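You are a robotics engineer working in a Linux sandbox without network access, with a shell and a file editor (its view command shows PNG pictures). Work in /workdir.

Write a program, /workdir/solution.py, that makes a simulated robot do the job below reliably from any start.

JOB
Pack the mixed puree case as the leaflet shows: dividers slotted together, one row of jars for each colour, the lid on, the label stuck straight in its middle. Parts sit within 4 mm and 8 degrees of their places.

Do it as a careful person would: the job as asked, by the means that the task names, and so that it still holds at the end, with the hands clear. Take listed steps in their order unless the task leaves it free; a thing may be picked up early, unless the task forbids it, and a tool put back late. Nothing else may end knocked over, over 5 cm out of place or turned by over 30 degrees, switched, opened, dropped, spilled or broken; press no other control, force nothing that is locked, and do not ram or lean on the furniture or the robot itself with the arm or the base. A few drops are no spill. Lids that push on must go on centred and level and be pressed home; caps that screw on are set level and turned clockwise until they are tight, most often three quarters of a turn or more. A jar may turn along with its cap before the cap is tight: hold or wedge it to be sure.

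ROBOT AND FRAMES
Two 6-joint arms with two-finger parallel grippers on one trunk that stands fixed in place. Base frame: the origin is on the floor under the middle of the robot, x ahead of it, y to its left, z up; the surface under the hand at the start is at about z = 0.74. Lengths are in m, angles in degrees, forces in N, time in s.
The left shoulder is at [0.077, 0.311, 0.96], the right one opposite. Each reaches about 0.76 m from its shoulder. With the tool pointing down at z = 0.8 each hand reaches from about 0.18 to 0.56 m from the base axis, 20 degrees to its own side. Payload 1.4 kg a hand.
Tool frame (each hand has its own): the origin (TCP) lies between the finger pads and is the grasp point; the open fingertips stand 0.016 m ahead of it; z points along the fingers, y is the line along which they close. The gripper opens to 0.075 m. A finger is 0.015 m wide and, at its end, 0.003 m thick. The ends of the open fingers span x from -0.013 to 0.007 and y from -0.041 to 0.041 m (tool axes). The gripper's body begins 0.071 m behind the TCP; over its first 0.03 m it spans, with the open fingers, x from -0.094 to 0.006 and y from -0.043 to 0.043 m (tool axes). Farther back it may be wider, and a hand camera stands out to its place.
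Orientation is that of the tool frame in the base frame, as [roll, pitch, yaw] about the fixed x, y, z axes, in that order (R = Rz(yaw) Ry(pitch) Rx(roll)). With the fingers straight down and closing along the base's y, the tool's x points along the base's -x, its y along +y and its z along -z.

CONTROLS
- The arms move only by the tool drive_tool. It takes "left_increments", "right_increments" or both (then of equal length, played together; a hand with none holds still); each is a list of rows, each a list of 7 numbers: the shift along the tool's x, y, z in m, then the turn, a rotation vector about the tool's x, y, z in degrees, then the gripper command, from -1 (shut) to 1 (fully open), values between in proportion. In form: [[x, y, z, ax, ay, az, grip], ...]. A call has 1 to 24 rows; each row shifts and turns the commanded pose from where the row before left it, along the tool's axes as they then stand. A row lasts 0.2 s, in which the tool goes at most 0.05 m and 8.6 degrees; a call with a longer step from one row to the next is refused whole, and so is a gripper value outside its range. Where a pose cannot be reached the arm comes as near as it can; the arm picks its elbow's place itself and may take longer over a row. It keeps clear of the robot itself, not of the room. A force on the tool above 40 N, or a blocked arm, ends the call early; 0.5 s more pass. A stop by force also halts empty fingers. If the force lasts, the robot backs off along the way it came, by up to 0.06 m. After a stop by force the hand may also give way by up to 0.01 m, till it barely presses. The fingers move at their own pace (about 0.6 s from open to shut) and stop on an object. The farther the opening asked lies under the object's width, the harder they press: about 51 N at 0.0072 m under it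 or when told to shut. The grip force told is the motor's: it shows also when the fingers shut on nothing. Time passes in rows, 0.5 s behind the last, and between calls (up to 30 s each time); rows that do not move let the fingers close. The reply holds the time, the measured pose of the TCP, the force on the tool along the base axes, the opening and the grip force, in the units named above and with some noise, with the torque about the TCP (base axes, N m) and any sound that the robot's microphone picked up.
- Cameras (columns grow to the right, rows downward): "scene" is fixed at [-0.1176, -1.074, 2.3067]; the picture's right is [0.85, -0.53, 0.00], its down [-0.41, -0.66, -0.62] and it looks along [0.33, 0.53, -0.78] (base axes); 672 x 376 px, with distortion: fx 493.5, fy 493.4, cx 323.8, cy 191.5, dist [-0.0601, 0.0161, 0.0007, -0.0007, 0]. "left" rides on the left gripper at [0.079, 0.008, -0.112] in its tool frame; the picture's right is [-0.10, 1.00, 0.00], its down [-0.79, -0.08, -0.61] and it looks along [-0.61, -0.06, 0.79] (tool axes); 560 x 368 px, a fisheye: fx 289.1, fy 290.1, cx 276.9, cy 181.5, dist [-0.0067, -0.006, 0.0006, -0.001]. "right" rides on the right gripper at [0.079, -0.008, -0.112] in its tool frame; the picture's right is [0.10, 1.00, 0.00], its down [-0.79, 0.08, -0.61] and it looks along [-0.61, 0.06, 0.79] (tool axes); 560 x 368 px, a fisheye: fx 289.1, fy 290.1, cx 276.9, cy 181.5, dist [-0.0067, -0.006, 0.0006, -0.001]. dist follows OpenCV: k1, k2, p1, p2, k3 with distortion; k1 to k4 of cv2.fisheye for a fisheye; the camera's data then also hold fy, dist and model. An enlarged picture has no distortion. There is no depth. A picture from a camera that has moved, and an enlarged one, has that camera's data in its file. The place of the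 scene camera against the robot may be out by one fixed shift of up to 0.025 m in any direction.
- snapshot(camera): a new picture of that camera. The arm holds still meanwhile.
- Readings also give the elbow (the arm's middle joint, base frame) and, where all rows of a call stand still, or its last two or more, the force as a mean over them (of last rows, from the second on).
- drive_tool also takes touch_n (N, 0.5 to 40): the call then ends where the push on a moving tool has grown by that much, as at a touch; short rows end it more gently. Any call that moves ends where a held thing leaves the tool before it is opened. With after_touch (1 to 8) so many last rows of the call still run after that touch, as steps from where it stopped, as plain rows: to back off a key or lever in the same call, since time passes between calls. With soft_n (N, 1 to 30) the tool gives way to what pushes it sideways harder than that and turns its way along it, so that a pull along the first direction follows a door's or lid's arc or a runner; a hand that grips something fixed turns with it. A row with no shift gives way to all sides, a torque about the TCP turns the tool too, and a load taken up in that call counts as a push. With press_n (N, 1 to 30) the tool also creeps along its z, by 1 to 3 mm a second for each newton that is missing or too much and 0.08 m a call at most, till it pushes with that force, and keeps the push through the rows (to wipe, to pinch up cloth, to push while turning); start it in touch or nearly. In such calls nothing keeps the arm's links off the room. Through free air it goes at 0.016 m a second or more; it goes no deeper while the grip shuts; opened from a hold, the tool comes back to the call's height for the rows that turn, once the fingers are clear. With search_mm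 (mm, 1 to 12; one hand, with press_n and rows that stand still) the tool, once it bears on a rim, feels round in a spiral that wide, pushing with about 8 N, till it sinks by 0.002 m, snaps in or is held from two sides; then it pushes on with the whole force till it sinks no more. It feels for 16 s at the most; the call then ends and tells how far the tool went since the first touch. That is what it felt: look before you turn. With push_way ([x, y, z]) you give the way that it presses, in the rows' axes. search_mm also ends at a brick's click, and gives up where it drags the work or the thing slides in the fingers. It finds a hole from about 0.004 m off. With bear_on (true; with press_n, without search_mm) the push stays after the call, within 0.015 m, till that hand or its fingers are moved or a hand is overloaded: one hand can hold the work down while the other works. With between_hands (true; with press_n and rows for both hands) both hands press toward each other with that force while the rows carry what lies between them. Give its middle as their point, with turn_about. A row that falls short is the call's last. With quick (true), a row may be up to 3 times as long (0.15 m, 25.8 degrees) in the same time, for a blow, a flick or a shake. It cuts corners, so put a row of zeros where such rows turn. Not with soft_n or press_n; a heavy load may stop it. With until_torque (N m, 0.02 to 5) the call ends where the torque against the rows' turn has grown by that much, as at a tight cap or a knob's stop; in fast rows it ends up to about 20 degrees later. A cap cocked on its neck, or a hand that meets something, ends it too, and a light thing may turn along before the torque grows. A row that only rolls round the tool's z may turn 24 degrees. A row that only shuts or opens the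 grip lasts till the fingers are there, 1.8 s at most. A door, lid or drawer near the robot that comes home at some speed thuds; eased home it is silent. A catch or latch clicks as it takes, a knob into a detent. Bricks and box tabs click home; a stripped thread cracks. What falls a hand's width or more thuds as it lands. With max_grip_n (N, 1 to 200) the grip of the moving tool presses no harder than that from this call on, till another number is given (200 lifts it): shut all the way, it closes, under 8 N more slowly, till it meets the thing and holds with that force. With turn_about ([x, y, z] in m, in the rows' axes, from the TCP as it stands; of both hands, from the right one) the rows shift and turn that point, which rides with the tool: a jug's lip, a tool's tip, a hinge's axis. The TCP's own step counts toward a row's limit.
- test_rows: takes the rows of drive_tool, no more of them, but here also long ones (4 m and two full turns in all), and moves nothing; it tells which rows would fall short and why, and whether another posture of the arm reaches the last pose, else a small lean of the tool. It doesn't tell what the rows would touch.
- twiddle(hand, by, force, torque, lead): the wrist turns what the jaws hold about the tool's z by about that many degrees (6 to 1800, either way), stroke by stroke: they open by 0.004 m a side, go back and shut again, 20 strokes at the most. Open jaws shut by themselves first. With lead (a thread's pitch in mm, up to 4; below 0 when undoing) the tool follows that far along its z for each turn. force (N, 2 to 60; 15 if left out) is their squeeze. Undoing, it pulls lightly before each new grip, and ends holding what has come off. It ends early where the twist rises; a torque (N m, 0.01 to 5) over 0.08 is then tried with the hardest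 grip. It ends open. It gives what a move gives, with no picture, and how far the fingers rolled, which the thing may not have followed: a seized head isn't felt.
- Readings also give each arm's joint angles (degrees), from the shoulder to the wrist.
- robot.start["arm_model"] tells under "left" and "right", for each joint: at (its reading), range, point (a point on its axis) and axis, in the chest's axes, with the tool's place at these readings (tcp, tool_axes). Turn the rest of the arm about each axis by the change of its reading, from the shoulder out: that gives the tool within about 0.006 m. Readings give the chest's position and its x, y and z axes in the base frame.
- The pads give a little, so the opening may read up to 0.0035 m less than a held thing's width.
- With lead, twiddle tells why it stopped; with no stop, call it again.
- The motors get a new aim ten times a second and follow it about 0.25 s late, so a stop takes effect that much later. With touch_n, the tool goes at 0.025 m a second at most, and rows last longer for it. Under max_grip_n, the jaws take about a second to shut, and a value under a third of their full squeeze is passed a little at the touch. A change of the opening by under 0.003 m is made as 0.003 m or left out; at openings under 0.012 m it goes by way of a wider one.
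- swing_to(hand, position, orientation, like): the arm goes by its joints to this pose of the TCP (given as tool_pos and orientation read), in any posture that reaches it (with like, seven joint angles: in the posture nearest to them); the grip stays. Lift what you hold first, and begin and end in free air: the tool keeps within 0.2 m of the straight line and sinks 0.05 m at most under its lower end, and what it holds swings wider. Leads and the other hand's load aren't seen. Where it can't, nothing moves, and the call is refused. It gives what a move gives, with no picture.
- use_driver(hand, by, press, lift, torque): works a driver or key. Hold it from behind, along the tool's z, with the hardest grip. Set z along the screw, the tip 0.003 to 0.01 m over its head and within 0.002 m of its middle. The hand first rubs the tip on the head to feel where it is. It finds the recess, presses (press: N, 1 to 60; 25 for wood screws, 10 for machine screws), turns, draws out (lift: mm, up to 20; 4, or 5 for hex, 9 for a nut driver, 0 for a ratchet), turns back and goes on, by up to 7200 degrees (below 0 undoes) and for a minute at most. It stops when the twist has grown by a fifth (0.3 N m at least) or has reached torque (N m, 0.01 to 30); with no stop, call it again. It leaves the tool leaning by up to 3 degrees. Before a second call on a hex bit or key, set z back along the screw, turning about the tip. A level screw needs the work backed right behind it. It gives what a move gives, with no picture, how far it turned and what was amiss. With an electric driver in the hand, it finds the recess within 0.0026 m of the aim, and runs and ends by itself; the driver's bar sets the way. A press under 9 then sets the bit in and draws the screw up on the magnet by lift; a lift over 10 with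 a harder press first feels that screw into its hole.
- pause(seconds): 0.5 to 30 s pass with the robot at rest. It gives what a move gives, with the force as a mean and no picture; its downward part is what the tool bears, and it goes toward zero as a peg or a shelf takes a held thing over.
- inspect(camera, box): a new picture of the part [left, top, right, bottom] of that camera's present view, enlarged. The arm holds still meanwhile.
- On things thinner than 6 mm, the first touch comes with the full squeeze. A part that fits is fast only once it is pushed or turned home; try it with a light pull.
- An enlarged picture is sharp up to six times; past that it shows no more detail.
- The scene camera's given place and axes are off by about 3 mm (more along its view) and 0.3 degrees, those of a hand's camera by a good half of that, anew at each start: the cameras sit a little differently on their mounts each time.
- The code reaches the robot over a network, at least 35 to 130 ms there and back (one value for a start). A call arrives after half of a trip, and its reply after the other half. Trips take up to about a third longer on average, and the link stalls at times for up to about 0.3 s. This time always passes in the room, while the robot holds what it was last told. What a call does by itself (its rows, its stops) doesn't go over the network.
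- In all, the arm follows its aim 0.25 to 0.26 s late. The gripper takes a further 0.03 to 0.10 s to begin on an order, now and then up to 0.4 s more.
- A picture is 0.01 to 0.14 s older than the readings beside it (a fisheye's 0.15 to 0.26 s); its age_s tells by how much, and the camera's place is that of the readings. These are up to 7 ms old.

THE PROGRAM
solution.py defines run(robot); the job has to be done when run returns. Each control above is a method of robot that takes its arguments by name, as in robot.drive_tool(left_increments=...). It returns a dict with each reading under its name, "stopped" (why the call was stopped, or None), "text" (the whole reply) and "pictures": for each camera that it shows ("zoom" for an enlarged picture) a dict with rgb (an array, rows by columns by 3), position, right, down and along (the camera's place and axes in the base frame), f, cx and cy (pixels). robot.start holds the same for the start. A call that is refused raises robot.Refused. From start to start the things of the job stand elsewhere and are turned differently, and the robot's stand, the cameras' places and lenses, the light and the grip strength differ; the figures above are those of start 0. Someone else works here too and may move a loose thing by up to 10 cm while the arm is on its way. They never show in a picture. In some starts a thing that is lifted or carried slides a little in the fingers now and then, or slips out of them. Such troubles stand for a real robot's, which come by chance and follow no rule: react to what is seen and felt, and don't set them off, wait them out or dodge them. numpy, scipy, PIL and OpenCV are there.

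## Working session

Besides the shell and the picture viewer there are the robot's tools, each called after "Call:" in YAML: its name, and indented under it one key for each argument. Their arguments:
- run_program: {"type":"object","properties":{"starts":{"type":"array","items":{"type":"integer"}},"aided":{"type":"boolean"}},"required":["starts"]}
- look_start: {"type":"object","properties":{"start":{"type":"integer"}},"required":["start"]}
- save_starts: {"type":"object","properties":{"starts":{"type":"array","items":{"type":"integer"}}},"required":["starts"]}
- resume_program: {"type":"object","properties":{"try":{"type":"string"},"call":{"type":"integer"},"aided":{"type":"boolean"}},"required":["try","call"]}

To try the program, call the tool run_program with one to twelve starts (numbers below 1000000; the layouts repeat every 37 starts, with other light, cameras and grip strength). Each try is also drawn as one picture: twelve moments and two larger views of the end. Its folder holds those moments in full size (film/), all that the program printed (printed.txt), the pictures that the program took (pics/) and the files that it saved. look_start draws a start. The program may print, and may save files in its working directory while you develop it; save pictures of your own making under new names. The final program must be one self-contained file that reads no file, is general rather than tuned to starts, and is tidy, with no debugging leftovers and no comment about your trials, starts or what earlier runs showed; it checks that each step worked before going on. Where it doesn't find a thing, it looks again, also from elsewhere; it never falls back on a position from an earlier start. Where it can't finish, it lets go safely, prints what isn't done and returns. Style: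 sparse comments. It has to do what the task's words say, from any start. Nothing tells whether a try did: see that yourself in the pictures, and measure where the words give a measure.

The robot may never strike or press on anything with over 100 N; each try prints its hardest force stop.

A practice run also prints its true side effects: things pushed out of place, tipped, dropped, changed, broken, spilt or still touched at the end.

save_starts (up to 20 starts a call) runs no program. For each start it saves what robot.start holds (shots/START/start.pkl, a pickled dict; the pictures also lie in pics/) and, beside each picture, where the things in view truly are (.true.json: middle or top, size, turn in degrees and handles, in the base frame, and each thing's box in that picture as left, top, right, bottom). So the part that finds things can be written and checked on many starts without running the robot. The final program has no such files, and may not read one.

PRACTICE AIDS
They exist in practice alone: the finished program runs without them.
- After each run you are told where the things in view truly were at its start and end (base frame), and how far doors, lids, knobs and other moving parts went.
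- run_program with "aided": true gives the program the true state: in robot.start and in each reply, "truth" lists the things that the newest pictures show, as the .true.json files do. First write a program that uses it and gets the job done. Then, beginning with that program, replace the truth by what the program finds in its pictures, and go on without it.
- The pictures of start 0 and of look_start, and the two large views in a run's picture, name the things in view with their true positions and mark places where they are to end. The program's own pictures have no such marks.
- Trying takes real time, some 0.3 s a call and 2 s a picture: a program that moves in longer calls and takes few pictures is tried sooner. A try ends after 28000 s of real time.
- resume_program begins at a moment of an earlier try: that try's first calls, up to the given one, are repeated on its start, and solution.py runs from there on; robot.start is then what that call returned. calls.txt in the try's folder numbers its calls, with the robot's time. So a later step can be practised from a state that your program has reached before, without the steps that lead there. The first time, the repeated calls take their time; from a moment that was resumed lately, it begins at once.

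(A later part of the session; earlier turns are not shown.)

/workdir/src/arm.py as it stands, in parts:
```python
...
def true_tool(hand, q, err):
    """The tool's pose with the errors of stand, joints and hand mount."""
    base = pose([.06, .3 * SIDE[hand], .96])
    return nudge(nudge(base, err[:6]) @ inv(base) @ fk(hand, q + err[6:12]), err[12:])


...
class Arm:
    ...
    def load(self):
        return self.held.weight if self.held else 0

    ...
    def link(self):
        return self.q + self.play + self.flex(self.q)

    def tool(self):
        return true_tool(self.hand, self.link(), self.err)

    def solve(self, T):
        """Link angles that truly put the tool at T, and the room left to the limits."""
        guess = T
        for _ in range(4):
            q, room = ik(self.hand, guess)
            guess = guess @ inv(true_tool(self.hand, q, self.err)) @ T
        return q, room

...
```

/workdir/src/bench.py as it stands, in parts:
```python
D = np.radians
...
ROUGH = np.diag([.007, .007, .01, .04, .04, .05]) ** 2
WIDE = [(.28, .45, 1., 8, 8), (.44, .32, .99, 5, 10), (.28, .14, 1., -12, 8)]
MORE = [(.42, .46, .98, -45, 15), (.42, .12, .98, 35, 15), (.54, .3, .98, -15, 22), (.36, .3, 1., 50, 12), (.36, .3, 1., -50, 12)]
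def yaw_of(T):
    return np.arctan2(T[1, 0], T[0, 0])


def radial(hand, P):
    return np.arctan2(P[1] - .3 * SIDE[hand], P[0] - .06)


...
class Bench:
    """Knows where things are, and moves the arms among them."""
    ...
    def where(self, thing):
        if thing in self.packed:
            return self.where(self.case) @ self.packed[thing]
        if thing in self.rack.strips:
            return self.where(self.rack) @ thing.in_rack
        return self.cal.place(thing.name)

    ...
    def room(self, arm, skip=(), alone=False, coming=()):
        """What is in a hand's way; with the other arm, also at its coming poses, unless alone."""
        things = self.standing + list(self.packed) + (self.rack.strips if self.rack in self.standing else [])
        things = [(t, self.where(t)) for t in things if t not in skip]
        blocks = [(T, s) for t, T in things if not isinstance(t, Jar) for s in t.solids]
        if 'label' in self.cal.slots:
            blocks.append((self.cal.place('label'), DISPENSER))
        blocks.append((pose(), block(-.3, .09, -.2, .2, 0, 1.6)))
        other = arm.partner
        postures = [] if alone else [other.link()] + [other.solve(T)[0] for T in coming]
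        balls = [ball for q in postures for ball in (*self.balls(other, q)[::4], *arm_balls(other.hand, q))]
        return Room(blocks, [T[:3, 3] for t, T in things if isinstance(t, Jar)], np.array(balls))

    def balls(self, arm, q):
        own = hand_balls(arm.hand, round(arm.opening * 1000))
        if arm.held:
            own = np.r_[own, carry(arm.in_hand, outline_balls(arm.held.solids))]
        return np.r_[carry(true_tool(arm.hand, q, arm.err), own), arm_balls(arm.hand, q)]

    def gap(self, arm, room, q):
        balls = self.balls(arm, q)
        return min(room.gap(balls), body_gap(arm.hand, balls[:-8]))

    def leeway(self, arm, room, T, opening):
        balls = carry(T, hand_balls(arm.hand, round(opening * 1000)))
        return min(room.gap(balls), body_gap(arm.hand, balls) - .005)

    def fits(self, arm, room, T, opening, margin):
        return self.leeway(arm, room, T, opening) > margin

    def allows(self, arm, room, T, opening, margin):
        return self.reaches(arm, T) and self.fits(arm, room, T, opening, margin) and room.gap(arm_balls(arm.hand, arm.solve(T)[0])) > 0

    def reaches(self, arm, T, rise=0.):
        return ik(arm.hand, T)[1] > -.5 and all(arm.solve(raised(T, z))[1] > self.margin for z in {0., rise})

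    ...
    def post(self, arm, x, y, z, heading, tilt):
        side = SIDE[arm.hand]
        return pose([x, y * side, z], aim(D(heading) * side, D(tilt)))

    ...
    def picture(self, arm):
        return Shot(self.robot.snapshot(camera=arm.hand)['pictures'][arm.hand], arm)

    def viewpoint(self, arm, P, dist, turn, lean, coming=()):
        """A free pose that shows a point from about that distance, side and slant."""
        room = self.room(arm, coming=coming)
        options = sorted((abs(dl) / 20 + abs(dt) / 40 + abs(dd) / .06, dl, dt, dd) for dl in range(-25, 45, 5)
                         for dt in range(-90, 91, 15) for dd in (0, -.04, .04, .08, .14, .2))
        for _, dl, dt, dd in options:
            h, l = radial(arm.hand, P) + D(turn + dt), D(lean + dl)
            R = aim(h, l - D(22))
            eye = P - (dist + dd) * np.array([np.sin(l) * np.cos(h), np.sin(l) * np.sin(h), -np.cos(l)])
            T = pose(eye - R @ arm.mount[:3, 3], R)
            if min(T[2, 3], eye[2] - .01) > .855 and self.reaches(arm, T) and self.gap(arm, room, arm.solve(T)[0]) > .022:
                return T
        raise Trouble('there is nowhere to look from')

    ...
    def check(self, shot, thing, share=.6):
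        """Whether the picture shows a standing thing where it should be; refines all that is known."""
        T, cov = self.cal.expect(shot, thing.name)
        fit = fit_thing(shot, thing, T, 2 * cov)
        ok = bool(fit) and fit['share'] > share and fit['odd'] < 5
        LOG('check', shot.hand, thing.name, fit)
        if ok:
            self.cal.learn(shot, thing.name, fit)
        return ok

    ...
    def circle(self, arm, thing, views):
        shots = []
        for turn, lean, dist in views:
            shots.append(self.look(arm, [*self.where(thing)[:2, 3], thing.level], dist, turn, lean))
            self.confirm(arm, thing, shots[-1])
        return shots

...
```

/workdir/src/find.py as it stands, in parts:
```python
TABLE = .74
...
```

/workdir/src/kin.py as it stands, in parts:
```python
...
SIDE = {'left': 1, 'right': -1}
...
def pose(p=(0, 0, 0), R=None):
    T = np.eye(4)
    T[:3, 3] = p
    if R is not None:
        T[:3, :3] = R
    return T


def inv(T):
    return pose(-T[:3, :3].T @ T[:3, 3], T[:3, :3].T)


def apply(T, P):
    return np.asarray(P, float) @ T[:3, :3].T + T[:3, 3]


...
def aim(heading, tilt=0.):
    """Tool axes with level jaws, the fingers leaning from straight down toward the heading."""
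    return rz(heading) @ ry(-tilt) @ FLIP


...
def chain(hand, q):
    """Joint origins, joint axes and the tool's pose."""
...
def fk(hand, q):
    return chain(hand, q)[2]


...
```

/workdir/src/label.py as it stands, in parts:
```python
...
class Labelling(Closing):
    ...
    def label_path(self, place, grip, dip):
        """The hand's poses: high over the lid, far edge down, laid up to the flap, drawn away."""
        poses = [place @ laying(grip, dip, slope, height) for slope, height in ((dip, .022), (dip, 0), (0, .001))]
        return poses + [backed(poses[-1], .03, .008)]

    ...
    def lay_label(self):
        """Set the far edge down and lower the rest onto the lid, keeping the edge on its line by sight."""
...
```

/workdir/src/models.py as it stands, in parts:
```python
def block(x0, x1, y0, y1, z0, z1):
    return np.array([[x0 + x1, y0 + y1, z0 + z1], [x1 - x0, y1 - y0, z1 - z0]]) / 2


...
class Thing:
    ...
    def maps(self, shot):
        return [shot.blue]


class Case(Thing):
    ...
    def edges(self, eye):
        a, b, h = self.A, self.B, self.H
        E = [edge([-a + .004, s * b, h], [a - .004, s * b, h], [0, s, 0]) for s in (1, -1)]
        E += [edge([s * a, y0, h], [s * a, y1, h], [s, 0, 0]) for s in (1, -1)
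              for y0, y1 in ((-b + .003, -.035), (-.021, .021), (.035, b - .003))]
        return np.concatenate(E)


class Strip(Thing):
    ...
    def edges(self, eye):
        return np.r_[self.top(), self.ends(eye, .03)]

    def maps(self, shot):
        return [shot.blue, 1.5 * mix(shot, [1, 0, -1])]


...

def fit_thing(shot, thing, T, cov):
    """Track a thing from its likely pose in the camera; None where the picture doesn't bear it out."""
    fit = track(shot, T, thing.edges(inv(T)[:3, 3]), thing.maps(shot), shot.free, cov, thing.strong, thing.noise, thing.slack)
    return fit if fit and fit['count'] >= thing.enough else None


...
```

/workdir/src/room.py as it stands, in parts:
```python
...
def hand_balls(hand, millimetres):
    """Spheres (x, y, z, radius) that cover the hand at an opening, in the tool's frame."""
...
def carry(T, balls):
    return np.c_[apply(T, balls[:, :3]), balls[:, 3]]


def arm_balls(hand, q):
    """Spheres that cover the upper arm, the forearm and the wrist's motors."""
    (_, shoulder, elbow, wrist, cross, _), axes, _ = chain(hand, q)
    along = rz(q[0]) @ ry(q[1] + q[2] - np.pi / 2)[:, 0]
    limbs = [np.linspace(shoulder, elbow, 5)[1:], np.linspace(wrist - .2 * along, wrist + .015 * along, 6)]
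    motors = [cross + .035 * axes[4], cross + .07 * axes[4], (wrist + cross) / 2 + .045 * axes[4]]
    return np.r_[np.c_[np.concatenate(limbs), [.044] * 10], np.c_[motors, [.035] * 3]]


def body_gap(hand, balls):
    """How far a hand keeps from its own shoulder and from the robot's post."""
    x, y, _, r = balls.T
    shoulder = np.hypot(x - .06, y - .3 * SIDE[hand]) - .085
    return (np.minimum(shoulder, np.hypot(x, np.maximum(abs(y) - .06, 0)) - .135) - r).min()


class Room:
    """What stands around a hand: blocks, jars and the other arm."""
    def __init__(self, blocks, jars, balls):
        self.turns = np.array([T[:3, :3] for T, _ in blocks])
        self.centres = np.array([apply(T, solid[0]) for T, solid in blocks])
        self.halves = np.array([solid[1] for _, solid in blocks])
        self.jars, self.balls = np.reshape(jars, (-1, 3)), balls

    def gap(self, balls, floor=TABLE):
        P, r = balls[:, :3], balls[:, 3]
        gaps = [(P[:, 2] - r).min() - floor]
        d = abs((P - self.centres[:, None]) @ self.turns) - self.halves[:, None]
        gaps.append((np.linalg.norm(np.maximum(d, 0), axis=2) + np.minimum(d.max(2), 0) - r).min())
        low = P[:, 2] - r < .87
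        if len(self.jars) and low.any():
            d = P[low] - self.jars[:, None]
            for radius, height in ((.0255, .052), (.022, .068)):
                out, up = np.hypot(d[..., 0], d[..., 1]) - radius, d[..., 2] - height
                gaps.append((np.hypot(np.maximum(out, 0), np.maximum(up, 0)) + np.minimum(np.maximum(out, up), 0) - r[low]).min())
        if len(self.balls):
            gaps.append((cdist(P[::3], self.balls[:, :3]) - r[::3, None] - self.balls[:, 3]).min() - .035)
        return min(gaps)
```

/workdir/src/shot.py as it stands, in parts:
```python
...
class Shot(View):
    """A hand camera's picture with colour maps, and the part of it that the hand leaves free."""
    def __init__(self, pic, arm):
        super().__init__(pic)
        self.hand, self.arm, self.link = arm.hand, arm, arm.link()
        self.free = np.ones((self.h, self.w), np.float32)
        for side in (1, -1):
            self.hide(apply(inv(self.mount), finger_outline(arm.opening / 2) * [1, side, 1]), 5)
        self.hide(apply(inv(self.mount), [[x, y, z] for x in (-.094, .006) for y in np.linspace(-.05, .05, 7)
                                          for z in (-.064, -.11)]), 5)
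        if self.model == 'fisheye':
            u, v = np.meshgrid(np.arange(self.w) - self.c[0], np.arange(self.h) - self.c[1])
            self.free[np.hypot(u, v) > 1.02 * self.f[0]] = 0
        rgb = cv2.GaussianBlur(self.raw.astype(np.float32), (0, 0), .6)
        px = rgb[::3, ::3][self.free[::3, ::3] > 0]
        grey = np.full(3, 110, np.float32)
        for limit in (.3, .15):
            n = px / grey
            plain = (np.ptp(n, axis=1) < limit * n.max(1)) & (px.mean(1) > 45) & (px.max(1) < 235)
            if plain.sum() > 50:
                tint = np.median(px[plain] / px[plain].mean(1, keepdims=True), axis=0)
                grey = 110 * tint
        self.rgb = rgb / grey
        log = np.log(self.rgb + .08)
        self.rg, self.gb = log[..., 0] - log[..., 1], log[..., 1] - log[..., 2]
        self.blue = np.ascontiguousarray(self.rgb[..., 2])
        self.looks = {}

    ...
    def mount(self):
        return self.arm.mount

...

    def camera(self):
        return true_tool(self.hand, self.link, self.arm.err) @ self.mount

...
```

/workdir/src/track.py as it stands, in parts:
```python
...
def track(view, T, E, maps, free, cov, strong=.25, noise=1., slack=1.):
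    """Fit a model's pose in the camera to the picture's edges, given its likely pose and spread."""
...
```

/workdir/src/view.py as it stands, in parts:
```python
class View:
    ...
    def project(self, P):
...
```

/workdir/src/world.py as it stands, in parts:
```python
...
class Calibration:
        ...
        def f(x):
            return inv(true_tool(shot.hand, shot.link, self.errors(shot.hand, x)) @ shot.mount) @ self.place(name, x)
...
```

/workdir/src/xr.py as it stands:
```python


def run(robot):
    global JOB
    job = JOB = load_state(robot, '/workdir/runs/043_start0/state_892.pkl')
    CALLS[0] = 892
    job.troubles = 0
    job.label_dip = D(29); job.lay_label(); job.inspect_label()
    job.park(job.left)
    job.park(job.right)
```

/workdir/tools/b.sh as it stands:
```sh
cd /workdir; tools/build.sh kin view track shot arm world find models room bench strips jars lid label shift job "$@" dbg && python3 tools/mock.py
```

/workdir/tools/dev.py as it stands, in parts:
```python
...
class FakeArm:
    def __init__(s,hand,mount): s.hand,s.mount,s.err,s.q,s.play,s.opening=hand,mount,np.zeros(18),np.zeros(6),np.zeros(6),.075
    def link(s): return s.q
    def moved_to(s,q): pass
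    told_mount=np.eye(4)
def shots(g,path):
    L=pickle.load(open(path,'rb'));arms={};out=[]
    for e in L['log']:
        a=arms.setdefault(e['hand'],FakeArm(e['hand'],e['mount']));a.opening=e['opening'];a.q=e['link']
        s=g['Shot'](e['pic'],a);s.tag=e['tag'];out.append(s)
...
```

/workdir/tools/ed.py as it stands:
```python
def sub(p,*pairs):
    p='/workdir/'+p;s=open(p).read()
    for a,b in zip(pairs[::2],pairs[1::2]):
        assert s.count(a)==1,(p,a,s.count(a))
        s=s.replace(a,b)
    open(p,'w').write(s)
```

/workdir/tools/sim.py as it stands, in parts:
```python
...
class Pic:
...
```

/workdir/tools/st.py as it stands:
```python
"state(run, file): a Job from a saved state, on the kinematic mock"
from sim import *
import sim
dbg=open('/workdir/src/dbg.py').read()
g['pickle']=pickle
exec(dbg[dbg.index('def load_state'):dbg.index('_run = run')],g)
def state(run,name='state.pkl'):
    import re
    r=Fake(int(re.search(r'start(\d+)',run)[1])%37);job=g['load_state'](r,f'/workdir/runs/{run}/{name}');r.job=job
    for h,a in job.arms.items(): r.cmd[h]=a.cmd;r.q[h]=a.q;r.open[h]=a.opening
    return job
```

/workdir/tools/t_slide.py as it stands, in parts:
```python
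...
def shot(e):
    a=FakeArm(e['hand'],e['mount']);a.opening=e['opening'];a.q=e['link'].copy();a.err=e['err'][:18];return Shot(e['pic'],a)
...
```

```bash
cd /workdir; grep -H " lost " runs/*/log.txt | cut -c1-200; echo; grep -H "note trouble" runs/04[0-4]*/log.txt | cut -c1-150 | head -50
```

```text
runs/029_start16/log.txt:#79 note lost green jar 1 stopped in row 2 (left hand): the held thing left the tool; the commanded pose is now the measured one
runs/031_start0/log.txt:#51 note lost purple jar 2 stopped in row 8 (right hand): the held thing left the tool; the commanded pose is now the measured one
runs/043_start2/log.txt:#64/466 note lost purple jar 2 stopped in row 10 (right hand): the held thing left the tool; the commanded pose is now the measured one
runs/043_start7/log.txt:#80/576 note lost green jar 3 stopped in row 5 (left hand): the held thing left the tool; the commanded pose is now the measured one

runs/040_start12/log.txt:#134 note trouble a pose is out of reach
runs/040_start12/log.txt:#134 note trouble a pose is out of reach
runs/040_start12/log.txt:#134 note trouble a pose is out of reach
runs/040_start12/log.txt:#134 note trouble a pose is out of reach
runs/040_start12/log.txt:#134 note trouble a pose is out of reach
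runs/040_start12/log.txt:#134 note trouble a pose is out of reach
runs/040_start4/log.txt:#61 note trouble a pose is out of reach
runs/040_start4/log.txt:#80 note trouble there is no way to bring the purple jar 3 to its cell
runs/040_start4/log.txt:#94 note trouble there is no way to bring the purple jar 3 to its cell
runs/040_start4/log.txt:#108 note trouble there is no way to bring the purple jar 3 to its cell
runs/040_start4/log.txt:#122 note trouble there is no way to bring the purple jar 3 to its cell
runs/040_start4/log.txt:#136 note trouble there is no way to bring the purple jar 3 to its cell
runs/040_start4/log.txt:#150 note trouble there is no way to bring the purple jar 3 to its cell
runs/040_start9/log.txt:#111 note trouble the lid is not where it was
runs/043_start1/log.txt:#139/902 note trouble the label is not seen in the middle of the lid
runs/043_start1/log.txt:#145/915 note trouble the label is not seen in the middle of the lid
runs/043_start1/log.txt:#151/928 note trouble the label is not seen in the middle of the lid
runs/043_start1/log.txt:#157/941 note trouble the label is not seen in the middle of the lid
runs/043_start1/log.txt:#163/954 note trouble the label is not seen in the middle of the lid
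runs/043_start1/log.txt:#169/967 note trouble the label is not seen in the middle of the lid
runs/043_start1/log.txt:#175/980 note trouble the label is not seen in the middle of the lid
runs/043_start2/log.txt:#57/415 note trouble the purple jar 1 is caught on its way
runs/043_start2/log.txt:#64/466 note trouble the purple jar 2 slipped out
runs/043_start2/log.txt:#148/978 note trouble the label is not where it was
runs/043_start4/log.txt:#67/425 note trouble there is no way to bring the purple jar 1 to its cell
runs/043_start4/log.txt:#155/962 note trouble a pose is out of reach
runs/043_start4/log.txt:#155/964 note trouble a pose is out of reach
runs/043_start5/log.txt:#60/380 note trouble the purple jar 4 is not between the fingers
runs/043_start5/log.txt:#139/886 note trouble a pose is out of reach
runs/043_start6/log.txt:#54/302 note trouble the purple jar 2 is not between the fingers
runs/043_start6/log.txt:#124/865 note trouble the orange jar 4 is not where it was
runs/043_start6/log.txt:#139/903 note trouble the orange jar 4 is not where it was
runs/043_start6/log.txt:#154/941 note trouble the orange jar 4 is not where it was
runs/043_start6/log.txt:#169/979 note trouble the orange jar 4 is not where it was
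runs/043_start6/log.txt:#184/1017 note trouble the orange jar 4 is not where it was
runs/043_start6/log.txt:#199/1055 note trouble the orange jar 4 is not where it was
runs/043_start7/log.txt:#77/563 note trouble the green jar 3 is caught on its way
runs/043_start7/log.txt:#80/576 note trouble the green jar 3 slipped out
runs/043_start7/log.txt:#103/725 note trouble the green jar 3 is caught on its way
runs/043_start7/log.txt:#106/780 note trouble the green jar 3 is caught on its way
runs/043_start7/log.txt:#109/866 note trouble the green jar 3 is caught on its way
runs/043_start7/log.txt:#117/904 note trouble the green jar 3 does not stand where it was put
runs/043_start7/log.txt:#131/939 note trouble a green jar is not to be seen
runs/043_start7/log.txt:#145/973 note trouble a green jar is not to be seen
```

```bash
cd /workdir/tools; cat ed.py; cat res.sh; cat > e1.py <<'E'
from ed import sub
sub('src/room.py','''def body_gap(hand, balls):
    """How far a hand keeps from its own shoulder and from the robot's post."""
    x, y, _, r = balls.T
    shoulder = np.hypot(x - .06, y - .3 * SIDE[hand]) - .085
    return (np.minimum(shoulder, np.hypot(x, np.maximum(abs(y) - .06, 0)) - .135) - r).min()
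''','''def ball_gap(A, B):
    return (cdist(A[:, :3], B[:, :3]) - A[:, 3:] - B[:, 3]).min()


def shoulder_gap(hand, balls):
    return (np.hypot(balls[:, 0] - .06, balls[:, 1] - .3 * SIDE[hand]) - balls[:, 3]).min() - .09


def fold_gap(hand, q):
    """How far a hand keeps from its own arm."""
    return ball_gap(carry(fk(hand, q), hand_balls(hand, 75)[-110:-2]), arm_balls(hand, q)[:10]) - .012
''',
'''        self.jars, self.balls = np.reshape(jars, (-1, 3)), balls

    def gap(self, balls, floor=TABLE):
        P, r = balls[:, :3], balls[:, 3]
        gaps = [(P[:, 2] - r).min() - floor]
        d = abs((P - self.centres[:, None]) @ self.turns) - self.halves[:, None]
        gaps.append((np.linalg.norm(np.maximum(d, 0), axis=2) + np.minimum(d.max(2), 0) - r).min())
        low = P[:, 2] - r < .87
        if len(self.jars) and low.any():
            d = P[low] - self.jars[:, None]
            for radius, height in ((.0255, .052), (.022, .068)):
                out, up = np.hypot(d[..., 0], d[..., 1]) - radius, d[..., 2] - height
                gaps.append((np.hypot(np.maximum(out, 0), np.maximum(up, 0)) + np.minimum(np.maximum(out, up), 0) - r[low]).min())
        if len(self.balls):
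            gaps.append((cdist(P[::3], self.balls[:, :3]) - r[::3, None] - self.balls[:, 3]).min() - .035)
        return min(gaps)
''','''        self.jars, self.balls = np.reshape(jars, (-1, 3)), np.reshape(balls, (-1, 4))

    def distances(self, P):
        """From each point to the nearest block or jar."""
        d = abs((P - self.centres[:, None]) @ self.turns) - self.halves[:, None]
        near = (np.linalg.norm(np.maximum(d, 0), axis=2) + np.minimum(d.max(2), 0)).min(0)
        low = P[:, 2] < .9
        d = P[low] - self.jars[:, None]
        for radius, height in ((.0255, .052), (.022, .068)) if d.size else ():
            out, up = np.hypot(d[..., 0], d[..., 1]) - radius, d[..., 2] - height
            d_jars = np.hypot(np.maximum(out, 0), np.maximum(up, 0)) + np.minimum(np.maximum(out, up), 0)
            near[low] = np.minimum(near[low], d_jars.min(0))
        return near

    def gap(self, balls, floor=TABLE):
        gap = (np.minimum(self.distances(balls[:, :3]), balls[:, 2] - floor) - balls[:, 3]).min()
        return min(gap, ball_gap(thinned(balls), self.balls) - .03) if len(self.balls) else gap

    def hides(self, eye, P):
        """Which points lie behind a block or a jar."""
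        rays = (eye - P) / np.linalg.norm(eye - P, axis=1, keepdims=True)
        Q = P + np.arange(.008, .13, .006)[:, None, None] * rays
        return (self.distances(Q.reshape(-1, 3)) < .002).reshape(-1, len(P)).any(0)

    def shows(self, eye, P):
        """Whether the other arm leaves the view of a point open."""
        ray = np.c_[np.linspace(eye, P, 12)[:-2], np.linspace(.01, .025, 10)]
        return not len(self.balls) or ball_gap(ray, self.balls) > 0
''','''def arm_balls(''','''def thinned(balls):
    return balls[(np.arange(len(balls)) % 4 == 0) | (balls[:, 3] > .01)]


def arm_balls(''')
sub('src/bench.py','''        blocks.append((pose(), block(-.3, .09, -.2, .2, 0, 1.6)))
''','''        blocks += [(pose(), solid) for solid in TRUNK]
''','''        balls = [ball for q in postures for ball in (*self.balls(other, q)[::4], *arm_balls(other.hand, q))]
        return Room(blocks, [T[:3, 3] for t, T in things if isinstance(t, Jar)], np.array(balls))
''','''        balls = [ball for q in postures for ball in (*thinned(self.balls(other, q)), *arm_balls(other.hand, q))]
        return Room(blocks, [T[:3, 3] for t, T in things if isinstance(t, Jar)], balls)
''','''        return np.r_[carry(true_tool(arm.hand, q, arm.err), own), arm_balls(arm.hand, q)]

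    def gap(self, arm, room, q):
        balls = self.balls(arm, q)
        return min(room.gap(balls), body_gap(arm.hand, balls[:-8]))
''','''        return carry(true_tool(arm.hand, q, arm.err), own)

    def gap(self, arm, room, q):
        balls = self.balls(arm, q)
        return min(room.gap(np.r_[balls, arm_balls(arm.hand, q)]), shoulder_gap(arm.hand, balls), fold_gap(arm.hand, q))
''','''body_gap(arm.hand, balls) - .005)''','''shoulder_gap(arm.hand, balls))''',
'''        return self.reaches(arm, T) and self.fits(arm, room, T, opening, margin) and room.gap(arm_balls(arm.hand, arm.solve(T)[0])) > 0
''','''        if not (self.reaches(arm, T) and self.fits(arm, room, T, opening, margin)):
            return False
        q = arm.solve(T)[0]
        return min(room.gap(arm_balls(arm.hand, q)), fold_gap(arm.hand, q)) > 0
''','''        for _, dl, dt, dd in options:
''','''        for open_view, (_, dl, dt, dd) in product((True, False), options):
''','''            if min(T[2, 3], eye[2] - .01) > .855 and self.reaches(arm, T) and self.gap(arm, room, arm.solve(T)[0]) > .022:
                return T
''','''            if min(T[2, 3], eye[2] - .01) > .855 and room.shows(eye, P) >= open_view and self.reaches(arm, T) \\
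                    and self.gap(arm, room, arm.solve(T)[0]) > .022:
                return T
''','''        return Shot(self.robot.snapshot(camera=arm.hand)['pictures'][arm.hand], arm)
''','''        return Shot(self.robot.snapshot(camera=arm.hand)['pictures'][arm.hand], arm)
''','''        fit = fit_thing(shot, thing, T, 2 * cov)
''','''        fit = fit_thing(shot, thing, T, 2 * cov, self.room(shot.arm, [thing], True) if isinstance(thing, Jar) else None)
''','''WIDE = [''','''TRUNK = block(-.3, .08, -.1, .1, 0, 1.6), block(-.3, .165, -.36, .36, 0, .86)
WIDE = [''')
sub('src/models.py','''def fit_thing(shot, thing, T, cov):
    """Track a thing from its likely pose in the camera; None where the picture doesn't bear it out."""
    fit = track(shot, T, thing.edges(inv(T)[:3, 3]), thing.maps(shot), shot.free, cov, thing.strong, thing.noise, thing.slack)
''','''def fit_thing(shot, thing, T, cov, room=None):
    """Track a thing from its likely pose in the camera; None where the picture doesn't bear it out."""
    E = thing.edges(inv(T)[:3, 3])
    if room:
        E = E[~room.hides(shot.camera()[:3, 3], apply(shot.camera() @ T, E[:, :3]))]
    fit = track(shot, T, E, thing.maps(shot), shot.free, cov, thing.strong, thing.noise, thing.slack)
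''')
sub('src/shot.py','''        self.rgb = rgb / grey
''','''        self.rgb = rgb / grey
        self.hide_arm(arm.partner)
''','''    def camera(self):''','''    def hide_arm(self, arm):
        balls = np.r_[carry(arm.tool(), hand_balls(arm.hand, round(arm.opening * 1000))), arm_balls(arm.hand, arm.link())]
        P = apply(inv(self.camera()), balls[:, :3])
        sizes = self.f[0] * (balls[:, 3] + .004) / np.linalg.norm(P, axis=1)
        for (u, v), size in zip(self.project(P[P[:, 2] > .02]), sizes[P[:, 2] > .02]):
            cv2.circle(self.free, (int(u), int(v)), int(size), 0, -1)

    def camera(self):''')
E
python3 e1.py; grep -n "body_gap\|self.balls(" ../src/*.py | grep -v "^../src/x"; cat t_label.py | head -40; cat stubs.py | head -60
```

```text
def sub(p,*pairs):
    p='/workdir/'+p;s=open(p).read()
    for a,b in zip(pairs[::2],pairs[1::2]):
        assert s.count(a)==1,(p,a,s.count(a))
        s=s.replace(a,b)
    open(p,'w').write(s)
#!/bin/bash
# res.sh RUN CALL [python statements] : solution.py resumes from that saved state
cat > /workdir/src/xr.py <<EOF


def run(robot):
    global JOB
    job = JOB = load_state(robot, '/workdir/runs/$1/state_$2.pkl')
    CALLS[0] = $2
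    job.troubles = 0
    ${3:-job.work()}
    job.park(job.left)
    job.park(job.right)
EOF
/workdir/tools/b.sh xr
../src/bench.py:70:        balls = [ball for q in postures for ball in (*thinned(self.balls(other, q)), *arm_balls(other.hand, q))]
../src/bench.py:80:        balls = self.balls(arm, q)
from dev import *
g=load('kin','view','track','shot','arm','world','find','models','room');globals().update(g)
class logged:
    def __init__(s,path): s.L=pickle.load(open(path if '/' in path else f'/workdir/runs/{path}/log.pkl','rb'))['log']
    def __len__(s): return len(s.L)
    def __getitem__(s,k):
        if isinstance(k,slice): return (s[i] for i in range(*k.indices(len(s.L))))
        e=s.L[k];a=FakeArm(e['hand'],e['mount']);a.opening=e['opening'];a.q=e['link'].copy();a.err=e['err'][:18]
        if len(e['err'])>18: a.q+=e['err'][18:]*(a.q-[0,.4,1.4,1.,1.57,0])
        t=Shot(e['pic'],a);t.e=e;return t
def top(s,c,z,half=.08,res=.0004):
    x,y=np.meshgrid(np.arange(half,-half,-res),np.arange(half,-half,-res),indexing='ij')
    P=np.stack([x+c[0],y+c[1],0*x+z],-1);v,seen=s.at(s.raw.astype(np.float32),P);return v*(.3+.7*seen[...,None])
if __name__=='__main__':
    ims=[]
    import re
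    for st in (3,0,13):
        S=logged(f'/workdir/runs/015_start{st}/log.pkl')
        c=[float(v) for v in re.search(r'label \S+ \((\S+) (\S+)',open(f'/workdir/runs/015_start{st}/log.txt').read()).groups()]
        print(st,len(S),c)
        ims+=[top(s,c,.815,.08,.0006) for s in S[-4:]]
    grid(ims,4)
Bench.measure_held = lambda self, shot: True
true_mount = lambda shots: shots[0].arm.mount
Jar.shows_cap = lambda *a: True
Jars.count_cells = lambda *a: None
Closing.watch = lambda *a: None
Closing.lid_corners = lambda self: (apply(raised(self.where(self.case), .078), [[x, y, 0] for x in (-.1, .1) for y in (-.07, .07)]), np.zeros(3))
Labelling.sight_label = lambda self, shot, M, *a: M
```

```bash
cd /workdir/tools; python3 - <<'E'
from ed import sub
sub('tools/dev.py',"    def link(s): return s.q\n","    def link(s): return s.q\n    def tool(s):\n        T=np.eye(4);T[2,3]=50;return T\n    @property\n    def partner(s):\n        p=FakeArm('left' if s.hand=='right' else 'right',None);p.q=np.array([2.5 if p.hand=='left' else -2.5,0,1.5,1.5,1.5,0]);return p\n")
E
cat > t_vp.py <<'E'
from st import *
import time
for run,f,dip in (('043_start0','state_892.pkl',29),('043_start4','state_1027.pkl',29)):
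    job=state(run,f); job.label_dip=D(dip)
    t=time.time(); job.lay_label(); print(time.time()-t, job.right.tool()[:3,3], job.right.tool()[:3,2], job.where(job.lid)[:3,3])
E
OMP_NUM_THREADS=1 timeout 300 python3 t_vp.py 2>&1 | tail; ./res.sh 043_start0 892 "job.label_dip = D(29); job.lay_label(); job.inspect_label()"
```

```text
  File "solution.py", line 1963, in lay_label
    self.stand_by(eye, self.lid, .24, 12, lambda: ahead()[::2])
    ~~~~~~~~~~~~~^^^^^^^^^^^^^^^^^^^^^^^^^^^^^^^^^^^^^^^^^^^^^^
  File "solution.py", line 1322, in stand_by
    self.confirm(eye, thing, self.picture(eye))
                             ~~~~~~~~~~~~^^^^^
  File "solution.py", line 1237, in picture
    return Shot(self.robot.snapshot(camera=arm.hand)['pictures'][arm.hand], arm)
                ^^^^^^^^^^^^^^^^^^^
AttributeError: 'Fake' object has no attribute 'snapshot'
ok
```

```bash
cd /workdir/tools; cat sim.py; cat mock.py
```

```text
"""offline kinematic mock: python3 tools/sim.py [-v] starts...  (runs solution.py w/o dbg, perception bypassed)"""
import sys,json,pickle,traceback,time,os
import numpy as np
np.set_printoptions(precision=1,suppress=True,linewidth=200)
src=open('/workdir/solution.py').read().split('\nimport pickle, traceback')[0]
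verbose='-v' in sys.argv
g={'LOG':(lambda *a:print('  ',*[('%.4g'%x if isinstance(x,float) else x) for x in a]) if verbose else None)}
g['save_state']=lambda *a:None
exec(compile(src,'solution.py','exec'),g);globals().update({k:v for k,v in g.items() if not k.startswith('__')})
class Refused(Exception): pass
class Fake:
    Refused=Refused
    def __init__(s,start):
        s.start=pickle.load(open(f'/workdir/shots/{start}/start.pkl','rb'))
        s.cmd={h:reading(s.start,h) for h in SIDE};s.q={h:ik(h,s.cmd[h])[0] for h in SIDE};s.open={h:.075 for h in SIDE};s.calls=0;s.rows=0;s.pics=0;s.worst=[]
    def reply(s):
        r={'stopped':None,'text':''}
        for h in SIDE:
            T=fk(h,s.q[h]);r[h+'_tool_pos']=T[:3,3];r[h+'_orientation']=Rot.from_matrix(T[:3,:3]).as_euler('xyz',degrees=True);r[h+'_opening']=s.open[h];r[h+'_wrist_force']=[0,0,0]
        s.calls+=1;return r
    def drive_tool(s,left_increments=None,right_increments=None,**o):
        for h,rows in (('left',left_increments),('right',right_increments)):
            if not rows: continue
            assert 1<=len(rows)<=24
            arm=s.job.arms[h]
            for r in rows:
                assert np.linalg.norm(r[:3])<=.05 and np.linalg.norm(r[3:6])<=8.6 and -1<=r[6]<=1,r
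                s.cmd[h]=nudge(s.cmd[h],np.r_[r[:3],np.radians(r[3:6])]);qc=ik(h,s.cmd[h])[0];qc=qc-arm.sag(qc)
                f=np.radians([[.35,1.1,.2,.9,.65,.6],[.35,1.1,1.1,.4,.65,.6]])
                s.q[h]=np.clip(s.q[h],qc-f[0],qc+f[1]);s.rows+=1
                want=(r[6]+1)/2*.075
                s.open[h]=max(want,s.width(h) if want<.001 else 0)
        return s.reply()
    def width(s,h):
        arm=s.job.arms[h]
        if arm.held: t=arm.held
        else:
            P=apply(arm.tool(),[0,0,.012]);things=s.job.standing+s.job.rack.strips+list(s.job.packed)
            def dist(t):
                p=apply(inv(s.job.where(t)),P);return min(np.linalg.norm(np.maximum(abs(p-c)-hh,0)) for c,hh in t.solids)
            t=min(things,key=dist)
            if dist(t)>.006: return 0.
        return {Strip:.0023,Jar:.042,Lid:.026,Label:.0001,Case:.007,Rack:.01}[type(t)]
    def swing_to(s,hand,position,orientation):
        s.cmd[hand]=pose(position,Rot.from_euler('xyz',orientation,degrees=True).as_matrix());return s.reply()
    def pause(s,seconds): return s.reply()
class Pic:
    def __init__(s,arm): s.arm,s.hand=arm,arm.hand;s.C=arm.tool()@arm.mount
    def camera(s): return s.C
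def layout(start):
    real=f'/workdir/layouts/{start%37}.pkl'
    if os.path.exists(real): return pickle.load(open(real,'rb'))
    t=json.load(open(f'/workdir/shots/{start}/pics/000_scene.true.json'));t=t if isinstance(t,list) else t['things']
    P=lambda k,z=.74:pose([*k['centre'][:2],z],rz(np.radians(k['yaw'])));rng=np.random.default_rng(start)
    L={'case':P(t[0]),'rack':P(t[3])};c,r=L['case'][:3,3],L['rack'][:3,3]
    L['lid']=pose([r[0]+.225,min(r[1]-.06,c[1]-.3),.7965],rz(np.radians(rng.uniform(80,100))))
    jars=[np.array(k['centre'][:2]) for k in t[6:]]
    for _ in range(999):
        p=np.array([c[0]+rng.uniform(.13,.22),c[1]+rng.uniform(.34,.45)])
        if all(np.linalg.norm(p+[.02,0]-j)>.11 for j in jars): break
    L['label']=pose([*p,.815],rz(np.radians(rng.uniform(-100,-80))))
    while len(jars)<12:
        p=c[:2]+rng.uniform([-.17,-.2],[.15,.5])
        if all(np.linalg.norm(p-j)>.09 for j in jars) and all((abs(apply(inv(L[k]),[*p,0])[:2])>m).any() for k,m in (('case',[.165,.133]),('rack',[.16,.12]),('lid',[.17,.14]),('label',[.1,.13]))): jars.append(p)
    for i,k in enumerate(rng.permutation(12)): L[f'{list(Jar.HUES)[i//4]} jar {i%4+1}']=pose([*jars[k],.74])
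    return L
def simulate(start,run=None):
    robot=Fake(start);L=layout(start)
    init=Bench.__init__
    def new(self,r): init(self,r);r.job=self
    def picture(self,arm): robot.pics+=1;return Pic(arm)
    def spot(self,thing,shots,**o):
        if thing not in self.standing: self.stand(thing,L[thing.name])
        return True
    def count(self,shots,*a,**o):
        for j in self.jars:
            if j not in self.standing and j not in self.packed: self.stand(j,L[j.name])
        return True
    Bench.__init__,Bench.picture,Bench.check,Bench.spot,Bench.count_jars=new,picture,lambda *a,**k:True,spot,count
    if os.path.exists('/workdir/tools/stubs.py'): exec(open('/workdir/tools/stubs.py').read(),g)
    t=time.time();log=[];old=g['LOG'];g['LOG']=lambda *a:(log.append(a),old(*a))
    try: (run(robot,L) if run else g['run'](robot));out='ok'
    except Exception as e: out=traceback.format_exc()[-900:] if verbose else repr(e)+' '+'>'.join(f.name for f in traceback.extract_tb(e.__traceback__)[2:])
    Bench.__init__=init;g['LOG']=old
    drops=[round(a[5][2]*1e3) for a in log if a[0]=='direct']
    print(start,np.round(L['case'][:2,3]*1e3),round(np.degrees(yaw_of(L['case']))),out,'| calls',robot.calls,'pics',robot.pics,'detours',sum(a[0]=='detour' for a in log),'drops',drops,*[a[2] for a in log if a[:2]==('note','trouble')],*['slide %s %s %d'%(a[2],np.round((a[4]-a[3])[:2,3]*1e3),np.degrees(wrap(yaw_of(a[4])-yaw_of(a[3])))) for a in log if a[:2]==('note','slide')],'cleared',sum(a[0]=='clear' for a in log),'%.0fs'%(time.time()-t),flush=True)
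if __name__=='__main__':
    for s in [int(a) for a in sys.argv[1:] if a!='-v']: simulate(s)
"replay-free smoke test: a robot that follows perfectly and shows the nearest logged picture is not needed; only syntax"
import sys;exec(open('/workdir/solution.py').read());print('ok')
```

```bash
cd /workdir/tools; cat >> st.py <<'E'

Bench.picture=lambda self,arm:Pic(arm)
Bench.check=lambda *a,**k:True
exec(open('/workdir/tools/stubs.py').read(),g)
E
OMP_NUM_THREADS=1 timeout 300 python3 t_vp.py 2>&1 | tail
```

```text
    t=time.time(); job.lay_label(); print(time.time()-t, job.right.tool()[:3,3], job.right.tool()[:3,2], job.where(job.lid)[:3,3])
                   ~~~~~~~~~~~~~^^
  File "solution.py", line 2003, in lay_label
    self.stand_by(eye, self.lid, .24, 12, lambda: ahead()[::2])
    ~~~~~~~~~~~~~^^^^^^^^^^^^^^^^^^^^^^^^^^^^^^^^^^^^^^^^^^^^^^
  File "solution.py", line 1358, in stand_by
    T = self.viewpoint(eye, np.array([*self.where(thing)[:2, 3], thing.level]), dist, 0, lean, coming())
  File "solution.py", line 1291, in viewpoint
    raise Trouble('there is nowhere to look from')
Trouble: there is nowhere to look from
```

```bash
cd /workdir/tools; cat > t_vp.py <<'E'
from st import *
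import time,collections
for run,f,dip in (('043_start0','state_892.pkl',29),('043_start4','state_1027.pkl',29)):
    job=state(run,f); job.label_dip=D(dip)
    arm,eye=job.left,job.right
    path=job.label_path(job.where(job.lid)@job.label_turn,inv(arm.in_hand),D(dip))
    print(run,job.where(job.lid)[:3,3]*1e3,np.degrees(yaw_of(job.where(job.lid))),'hand',path[0][:3,3]*1e3,path[0][:3,2]*100,'wrist',chain('left',arm.solve(path[0])[0])[0][3:5]*1e3)
    room=job.room(eye,coming=path[::2]);P=np.array([*job.where(job.lid)[:2,3],.818])
    options = sorted((abs(dl) / 20 + abs(dt) / 40 + abs(dd) / .06, dl, dt, dd) for dl in range(-25, 45, 5) for dt in range(-90, 91, 15) for dd in (0, -.04, .04, .08, .14, .2))
    out=[]
    for c,dl,dt,dd in options:
        h, l = radial('right', P) + D(dt), D(12 + dl)
        R = aim(h, l - D(22)); e = P - (.24 + dd) * np.array([np.sin(l) * np.cos(h), np.sin(l) * np.sin(h), -np.cos(l)])
        T = pose(e - R @ eye.mount[:3, 3], R)
        if min(T[2, 3], e[2] - .01) > .855 and job.reaches(eye,T):
            q=eye.solve(T)[0];b=job.balls(eye,q)
            out.append((round(min(room.gap(b),room.gap(arm_balls('right',q)),shoulder_gap('right',b),fold_gap('right',q))*1e3),12+dl,dt,dd,room.shows(e,P),round(room.gap(b)*1e3),round(room.gap(arm_balls('right',q))*1e3),round(fold_gap('right',q)*1e3)))
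    print(len(out));[print(o) for o in sorted(out)[::-1][:8]]
E
OMP_NUM_THREADS=1 timeout 300 python3 t_vp.py 2>&1 | tail -30
```

```text
043_start0 [482.2 -64.3 818. ] 91.05896613860489 hand [451.6 -91.8 878.3] [ 87.4   1.6 -48.5] wrist [[ 296.1  -96.6 1011.3]
 [ 318.9 -134.9  952.1]]
223
(18, 52, 45, 0.2, np.False_, 18, 119, 65)
(6, 47, -75, 0, np.False_, 7, 6, 64)
(-1, 52, -60, 0.04, np.False_, -1, 5, 62)
(-1, 32, 0, 0.08, np.False_, -1, 89, 41)
(-2, 37, -60, 0, np.False_, -2, 30, 55)
(-4, 47, -60, 0.04, np.False_, -4, 23, 61)
(-5, 42, 60, 0.04, np.False_, -5, 88, 59)
(-5, 37, 75, 0, np.True_, -5, 40, 58)
043_start4 [492.6 -25.5 818. ] 103.19116915068018 hand [468.5 -58.9 878.3] [ 85.2  20.  -48.5] wrist [[ 328.1 -105.1 1018.3]
 [ 347.  -133.6  952.6]]
158
(-3, 47, -60, 0.04, np.False_, 11, -3, 62)
(-9, 47, -60, 0, np.False_, -9, -7, 62)
(-12, 52, -60, 0.08, np.False_, -10, -12, 66)
(-13, 52, 45, 0.2, np.False_, -13, 117, 65)
(-13, 52, -60, 0.04, np.False_, -2, -13, 64)
(-15, 52, -60, 0, np.False_, -9, -15, 62)
(-16, 37, 30, 0.08, np.False_, -16, 83, 50)
(-17, 37, 15, 0.08, np.False_, -17, 79, 47)
```

```bash
cd /workdir; python3 - <<'E'
import pickle,numpy as np
np.set_printoptions(precision=2,suppress=True)
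for s in range(20):
    p=pickle.load(open(f'shots/{s}/start.pkl','rb'))['pictures']['scene']
    print(s,np.array(p['position']),np.array(p['along']),round(p['f']),p['rgb'].shape, end=' | ' if s%2==0 else '\n')
E
ls runs/043_start0/film | head -20; grep -l "inspect" runs/*/calls.txt | head
```

```text
0 [-0.12 -1.07  2.31] [ 0.33  0.53 -0.78] 494 (376, 672, 3) | 1 [ 0.05 -0.86  1.44] [ 0.41  0.66 -0.63] 440 (376, 672, 3)
2 [-0.47  1.27  1.83] [ 0.52 -0.66 -0.54] 494 (376, 672, 3) | 3 [ 0.06 -1.37  2.04] [ 0.26  0.7  -0.67] 494 (376, 672, 3)
4 [-0.79  1.47  2.15] [ 0.54 -0.61 -0.58] 494 (376, 672, 3) | 5 [-0.01 -0.3   2.23] [ 0.31  0.17 -0.93] 494 (376, 672, 3)
6 [-0.38  1.14  2.08] [ 0.43 -0.58 -0.69] 494 (376, 672, 3) | 7 [0.08 0.8  1.49] [ 0.27 -0.68 -0.68] 463 (376, 672, 3)
8 [-0.36  1.91  2.08] [ 0.34 -0.78 -0.53] 494 (376, 672, 3) | 9 [-0.2   1.21  2.09] [ 0.35 -0.61 -0.71] 494 (376, 672, 3)
10 [-0.3  -1.    1.67] [ 0.55  0.58 -0.6 ] 494 (376, 672, 3) | 11 [-0.09 -0.19  2.26] [ 0.35  0.06 -0.94] 494 (376, 672, 3)
12 [ 0.25 -0.92  1.52] [ 0.2   0.71 -0.68] 468 (376, 672, 3) | 13 [-0.12 -1.02  2.32] [ 0.34  0.47 -0.82] 494 (376, 672, 3)
14 [0.01 0.84 1.52] [ 0.35 -0.62 -0.7 ] 442 (376, 672, 3) | 15 [-0.03  0.98  1.72] [ 0.35 -0.7  -0.63] 494 (376, 672, 3)
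16 [ 0.13 -0.94  1.5 ] [ 0.38  0.68 -0.63] 492 (376, 672, 3) | 17 [-0.05 -1.28  2.1 ] [ 0.32  0.62 -0.71] 494 (376, 672, 3)
18 [ 0.03 -0.8   1.42] [ 0.51  0.63 -0.59] 463 (376, 672, 3) | 19 [ 0.21 -0.76  1.68] [ 0.3   0.57 -0.76] 366 (376, 672, 3)
00_0s.png
01_56s.png
02_98s.png
03_159s.png
04_250s.png
05_348s.png
06_534s.png
07_703s.png
08_868s.png
09_1069s.png
10_1252s.png
11_1519s.png
runs/002_start1/calls.txt
runs/003_start7/calls.txt
runs/004_start18/calls.txt
runs/005_start7/calls.txt
runs/014_start14/calls.txt
runs/016_start0/calls.txt
runs/017_start0/calls.txt
runs/018_start0/calls.txt
runs/019_start0/calls.txt
runs/020_start0/calls.txt
```

View /workdir/start0/pics/000_scene.png

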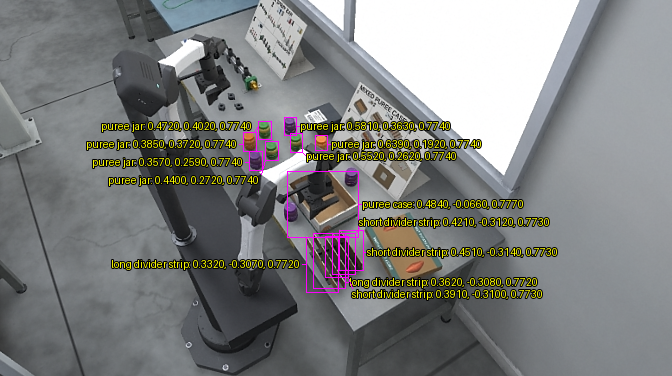

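```bash
cd /workdir; grep -nE "label plan|state|peel 0.04" runs/043_start0/log.txt | tail -5; grep -nE "label plan|peel 0.04" runs/043_start{4,12,2,5}/log.txt | cut -c1-170; cat tools/pics.py
```

```text
724:#108/810 state 17
745:#124/871 state 19
748:#126/876 note label plan (0.6826 0.3099 0.8161|[  0.    0.  -92.4]) 1 [ 0. 90.]
755:#128/890 peel 0.04 [ 0.8 -0.5  2. ]
756:#129/892 state 19
runs/043_start4/log.txt:911:#161/1008 note label plan (0.6526 0.3264 0.8159|[  0.    0.  -95.7]) 1 [ 0. 90.]
runs/043_start4/log.txt:918:#163/1025 peel 0.04 [ 0.8  0.1 -0.8]
runs/043_start12/log.txt:723:#131/874 note label plan (0.6408 0.2447 0.8155|[  0.    0.  -71.5]) -1 [-8. 90.]
runs/043_start12/log.txt:730:#133/888 peel 0.04 [ 0.   0.  -1.5]
runs/043_start2/log.txt:926:#147/974 note label plan (0.7084 0.3261 0.8171|[  0.    0.  -60.2]) -1 [-8. 90.]
runs/043_start2/log.txt:935:#152/992 note label plan (0.7064 0.3265 0.8152|[  0.    0.  -60.3]) -1 [-8. 90.]
runs/043_start2/log.txt:942:#154/1007 peel 0.04 [ 1.6 -0.5  3.7]
runs/043_start5/log.txt:874:#143/911 note label plan (0.6727 0.3149 0.8158|[  0.    0.  -91.7]) 1 [ 0. 90.]
runs/043_start5/log.txt:881:#145/930 peel 0.04 [ 0.1 -1.4  3.3]
"""pics.py cols scale RUN k k [RUN k ...]  (k = the #index of the log)"""
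from t_label import *
ims=[]
for k in sys.argv[3:]:
    if 'start' in k: L=pickle.load(open('/workdir/runs/'+k+'/log.pkl','rb'))['log'];continue
    im=np.array(L[int(k)-1]['pic']['rgb']).copy();cv2.putText(im,k,(5,25),0,.9,(255,255,0),2);ims.append(im)
grid(ims,int(sys.argv[1]),scale=float(sys.argv[2]))
```

```bash
cd /workdir/tools; python3 pics.py 2 1 043_start0 129 043_start12 134 043_start5 146 043_start2 155
```

```text
(no output)
```

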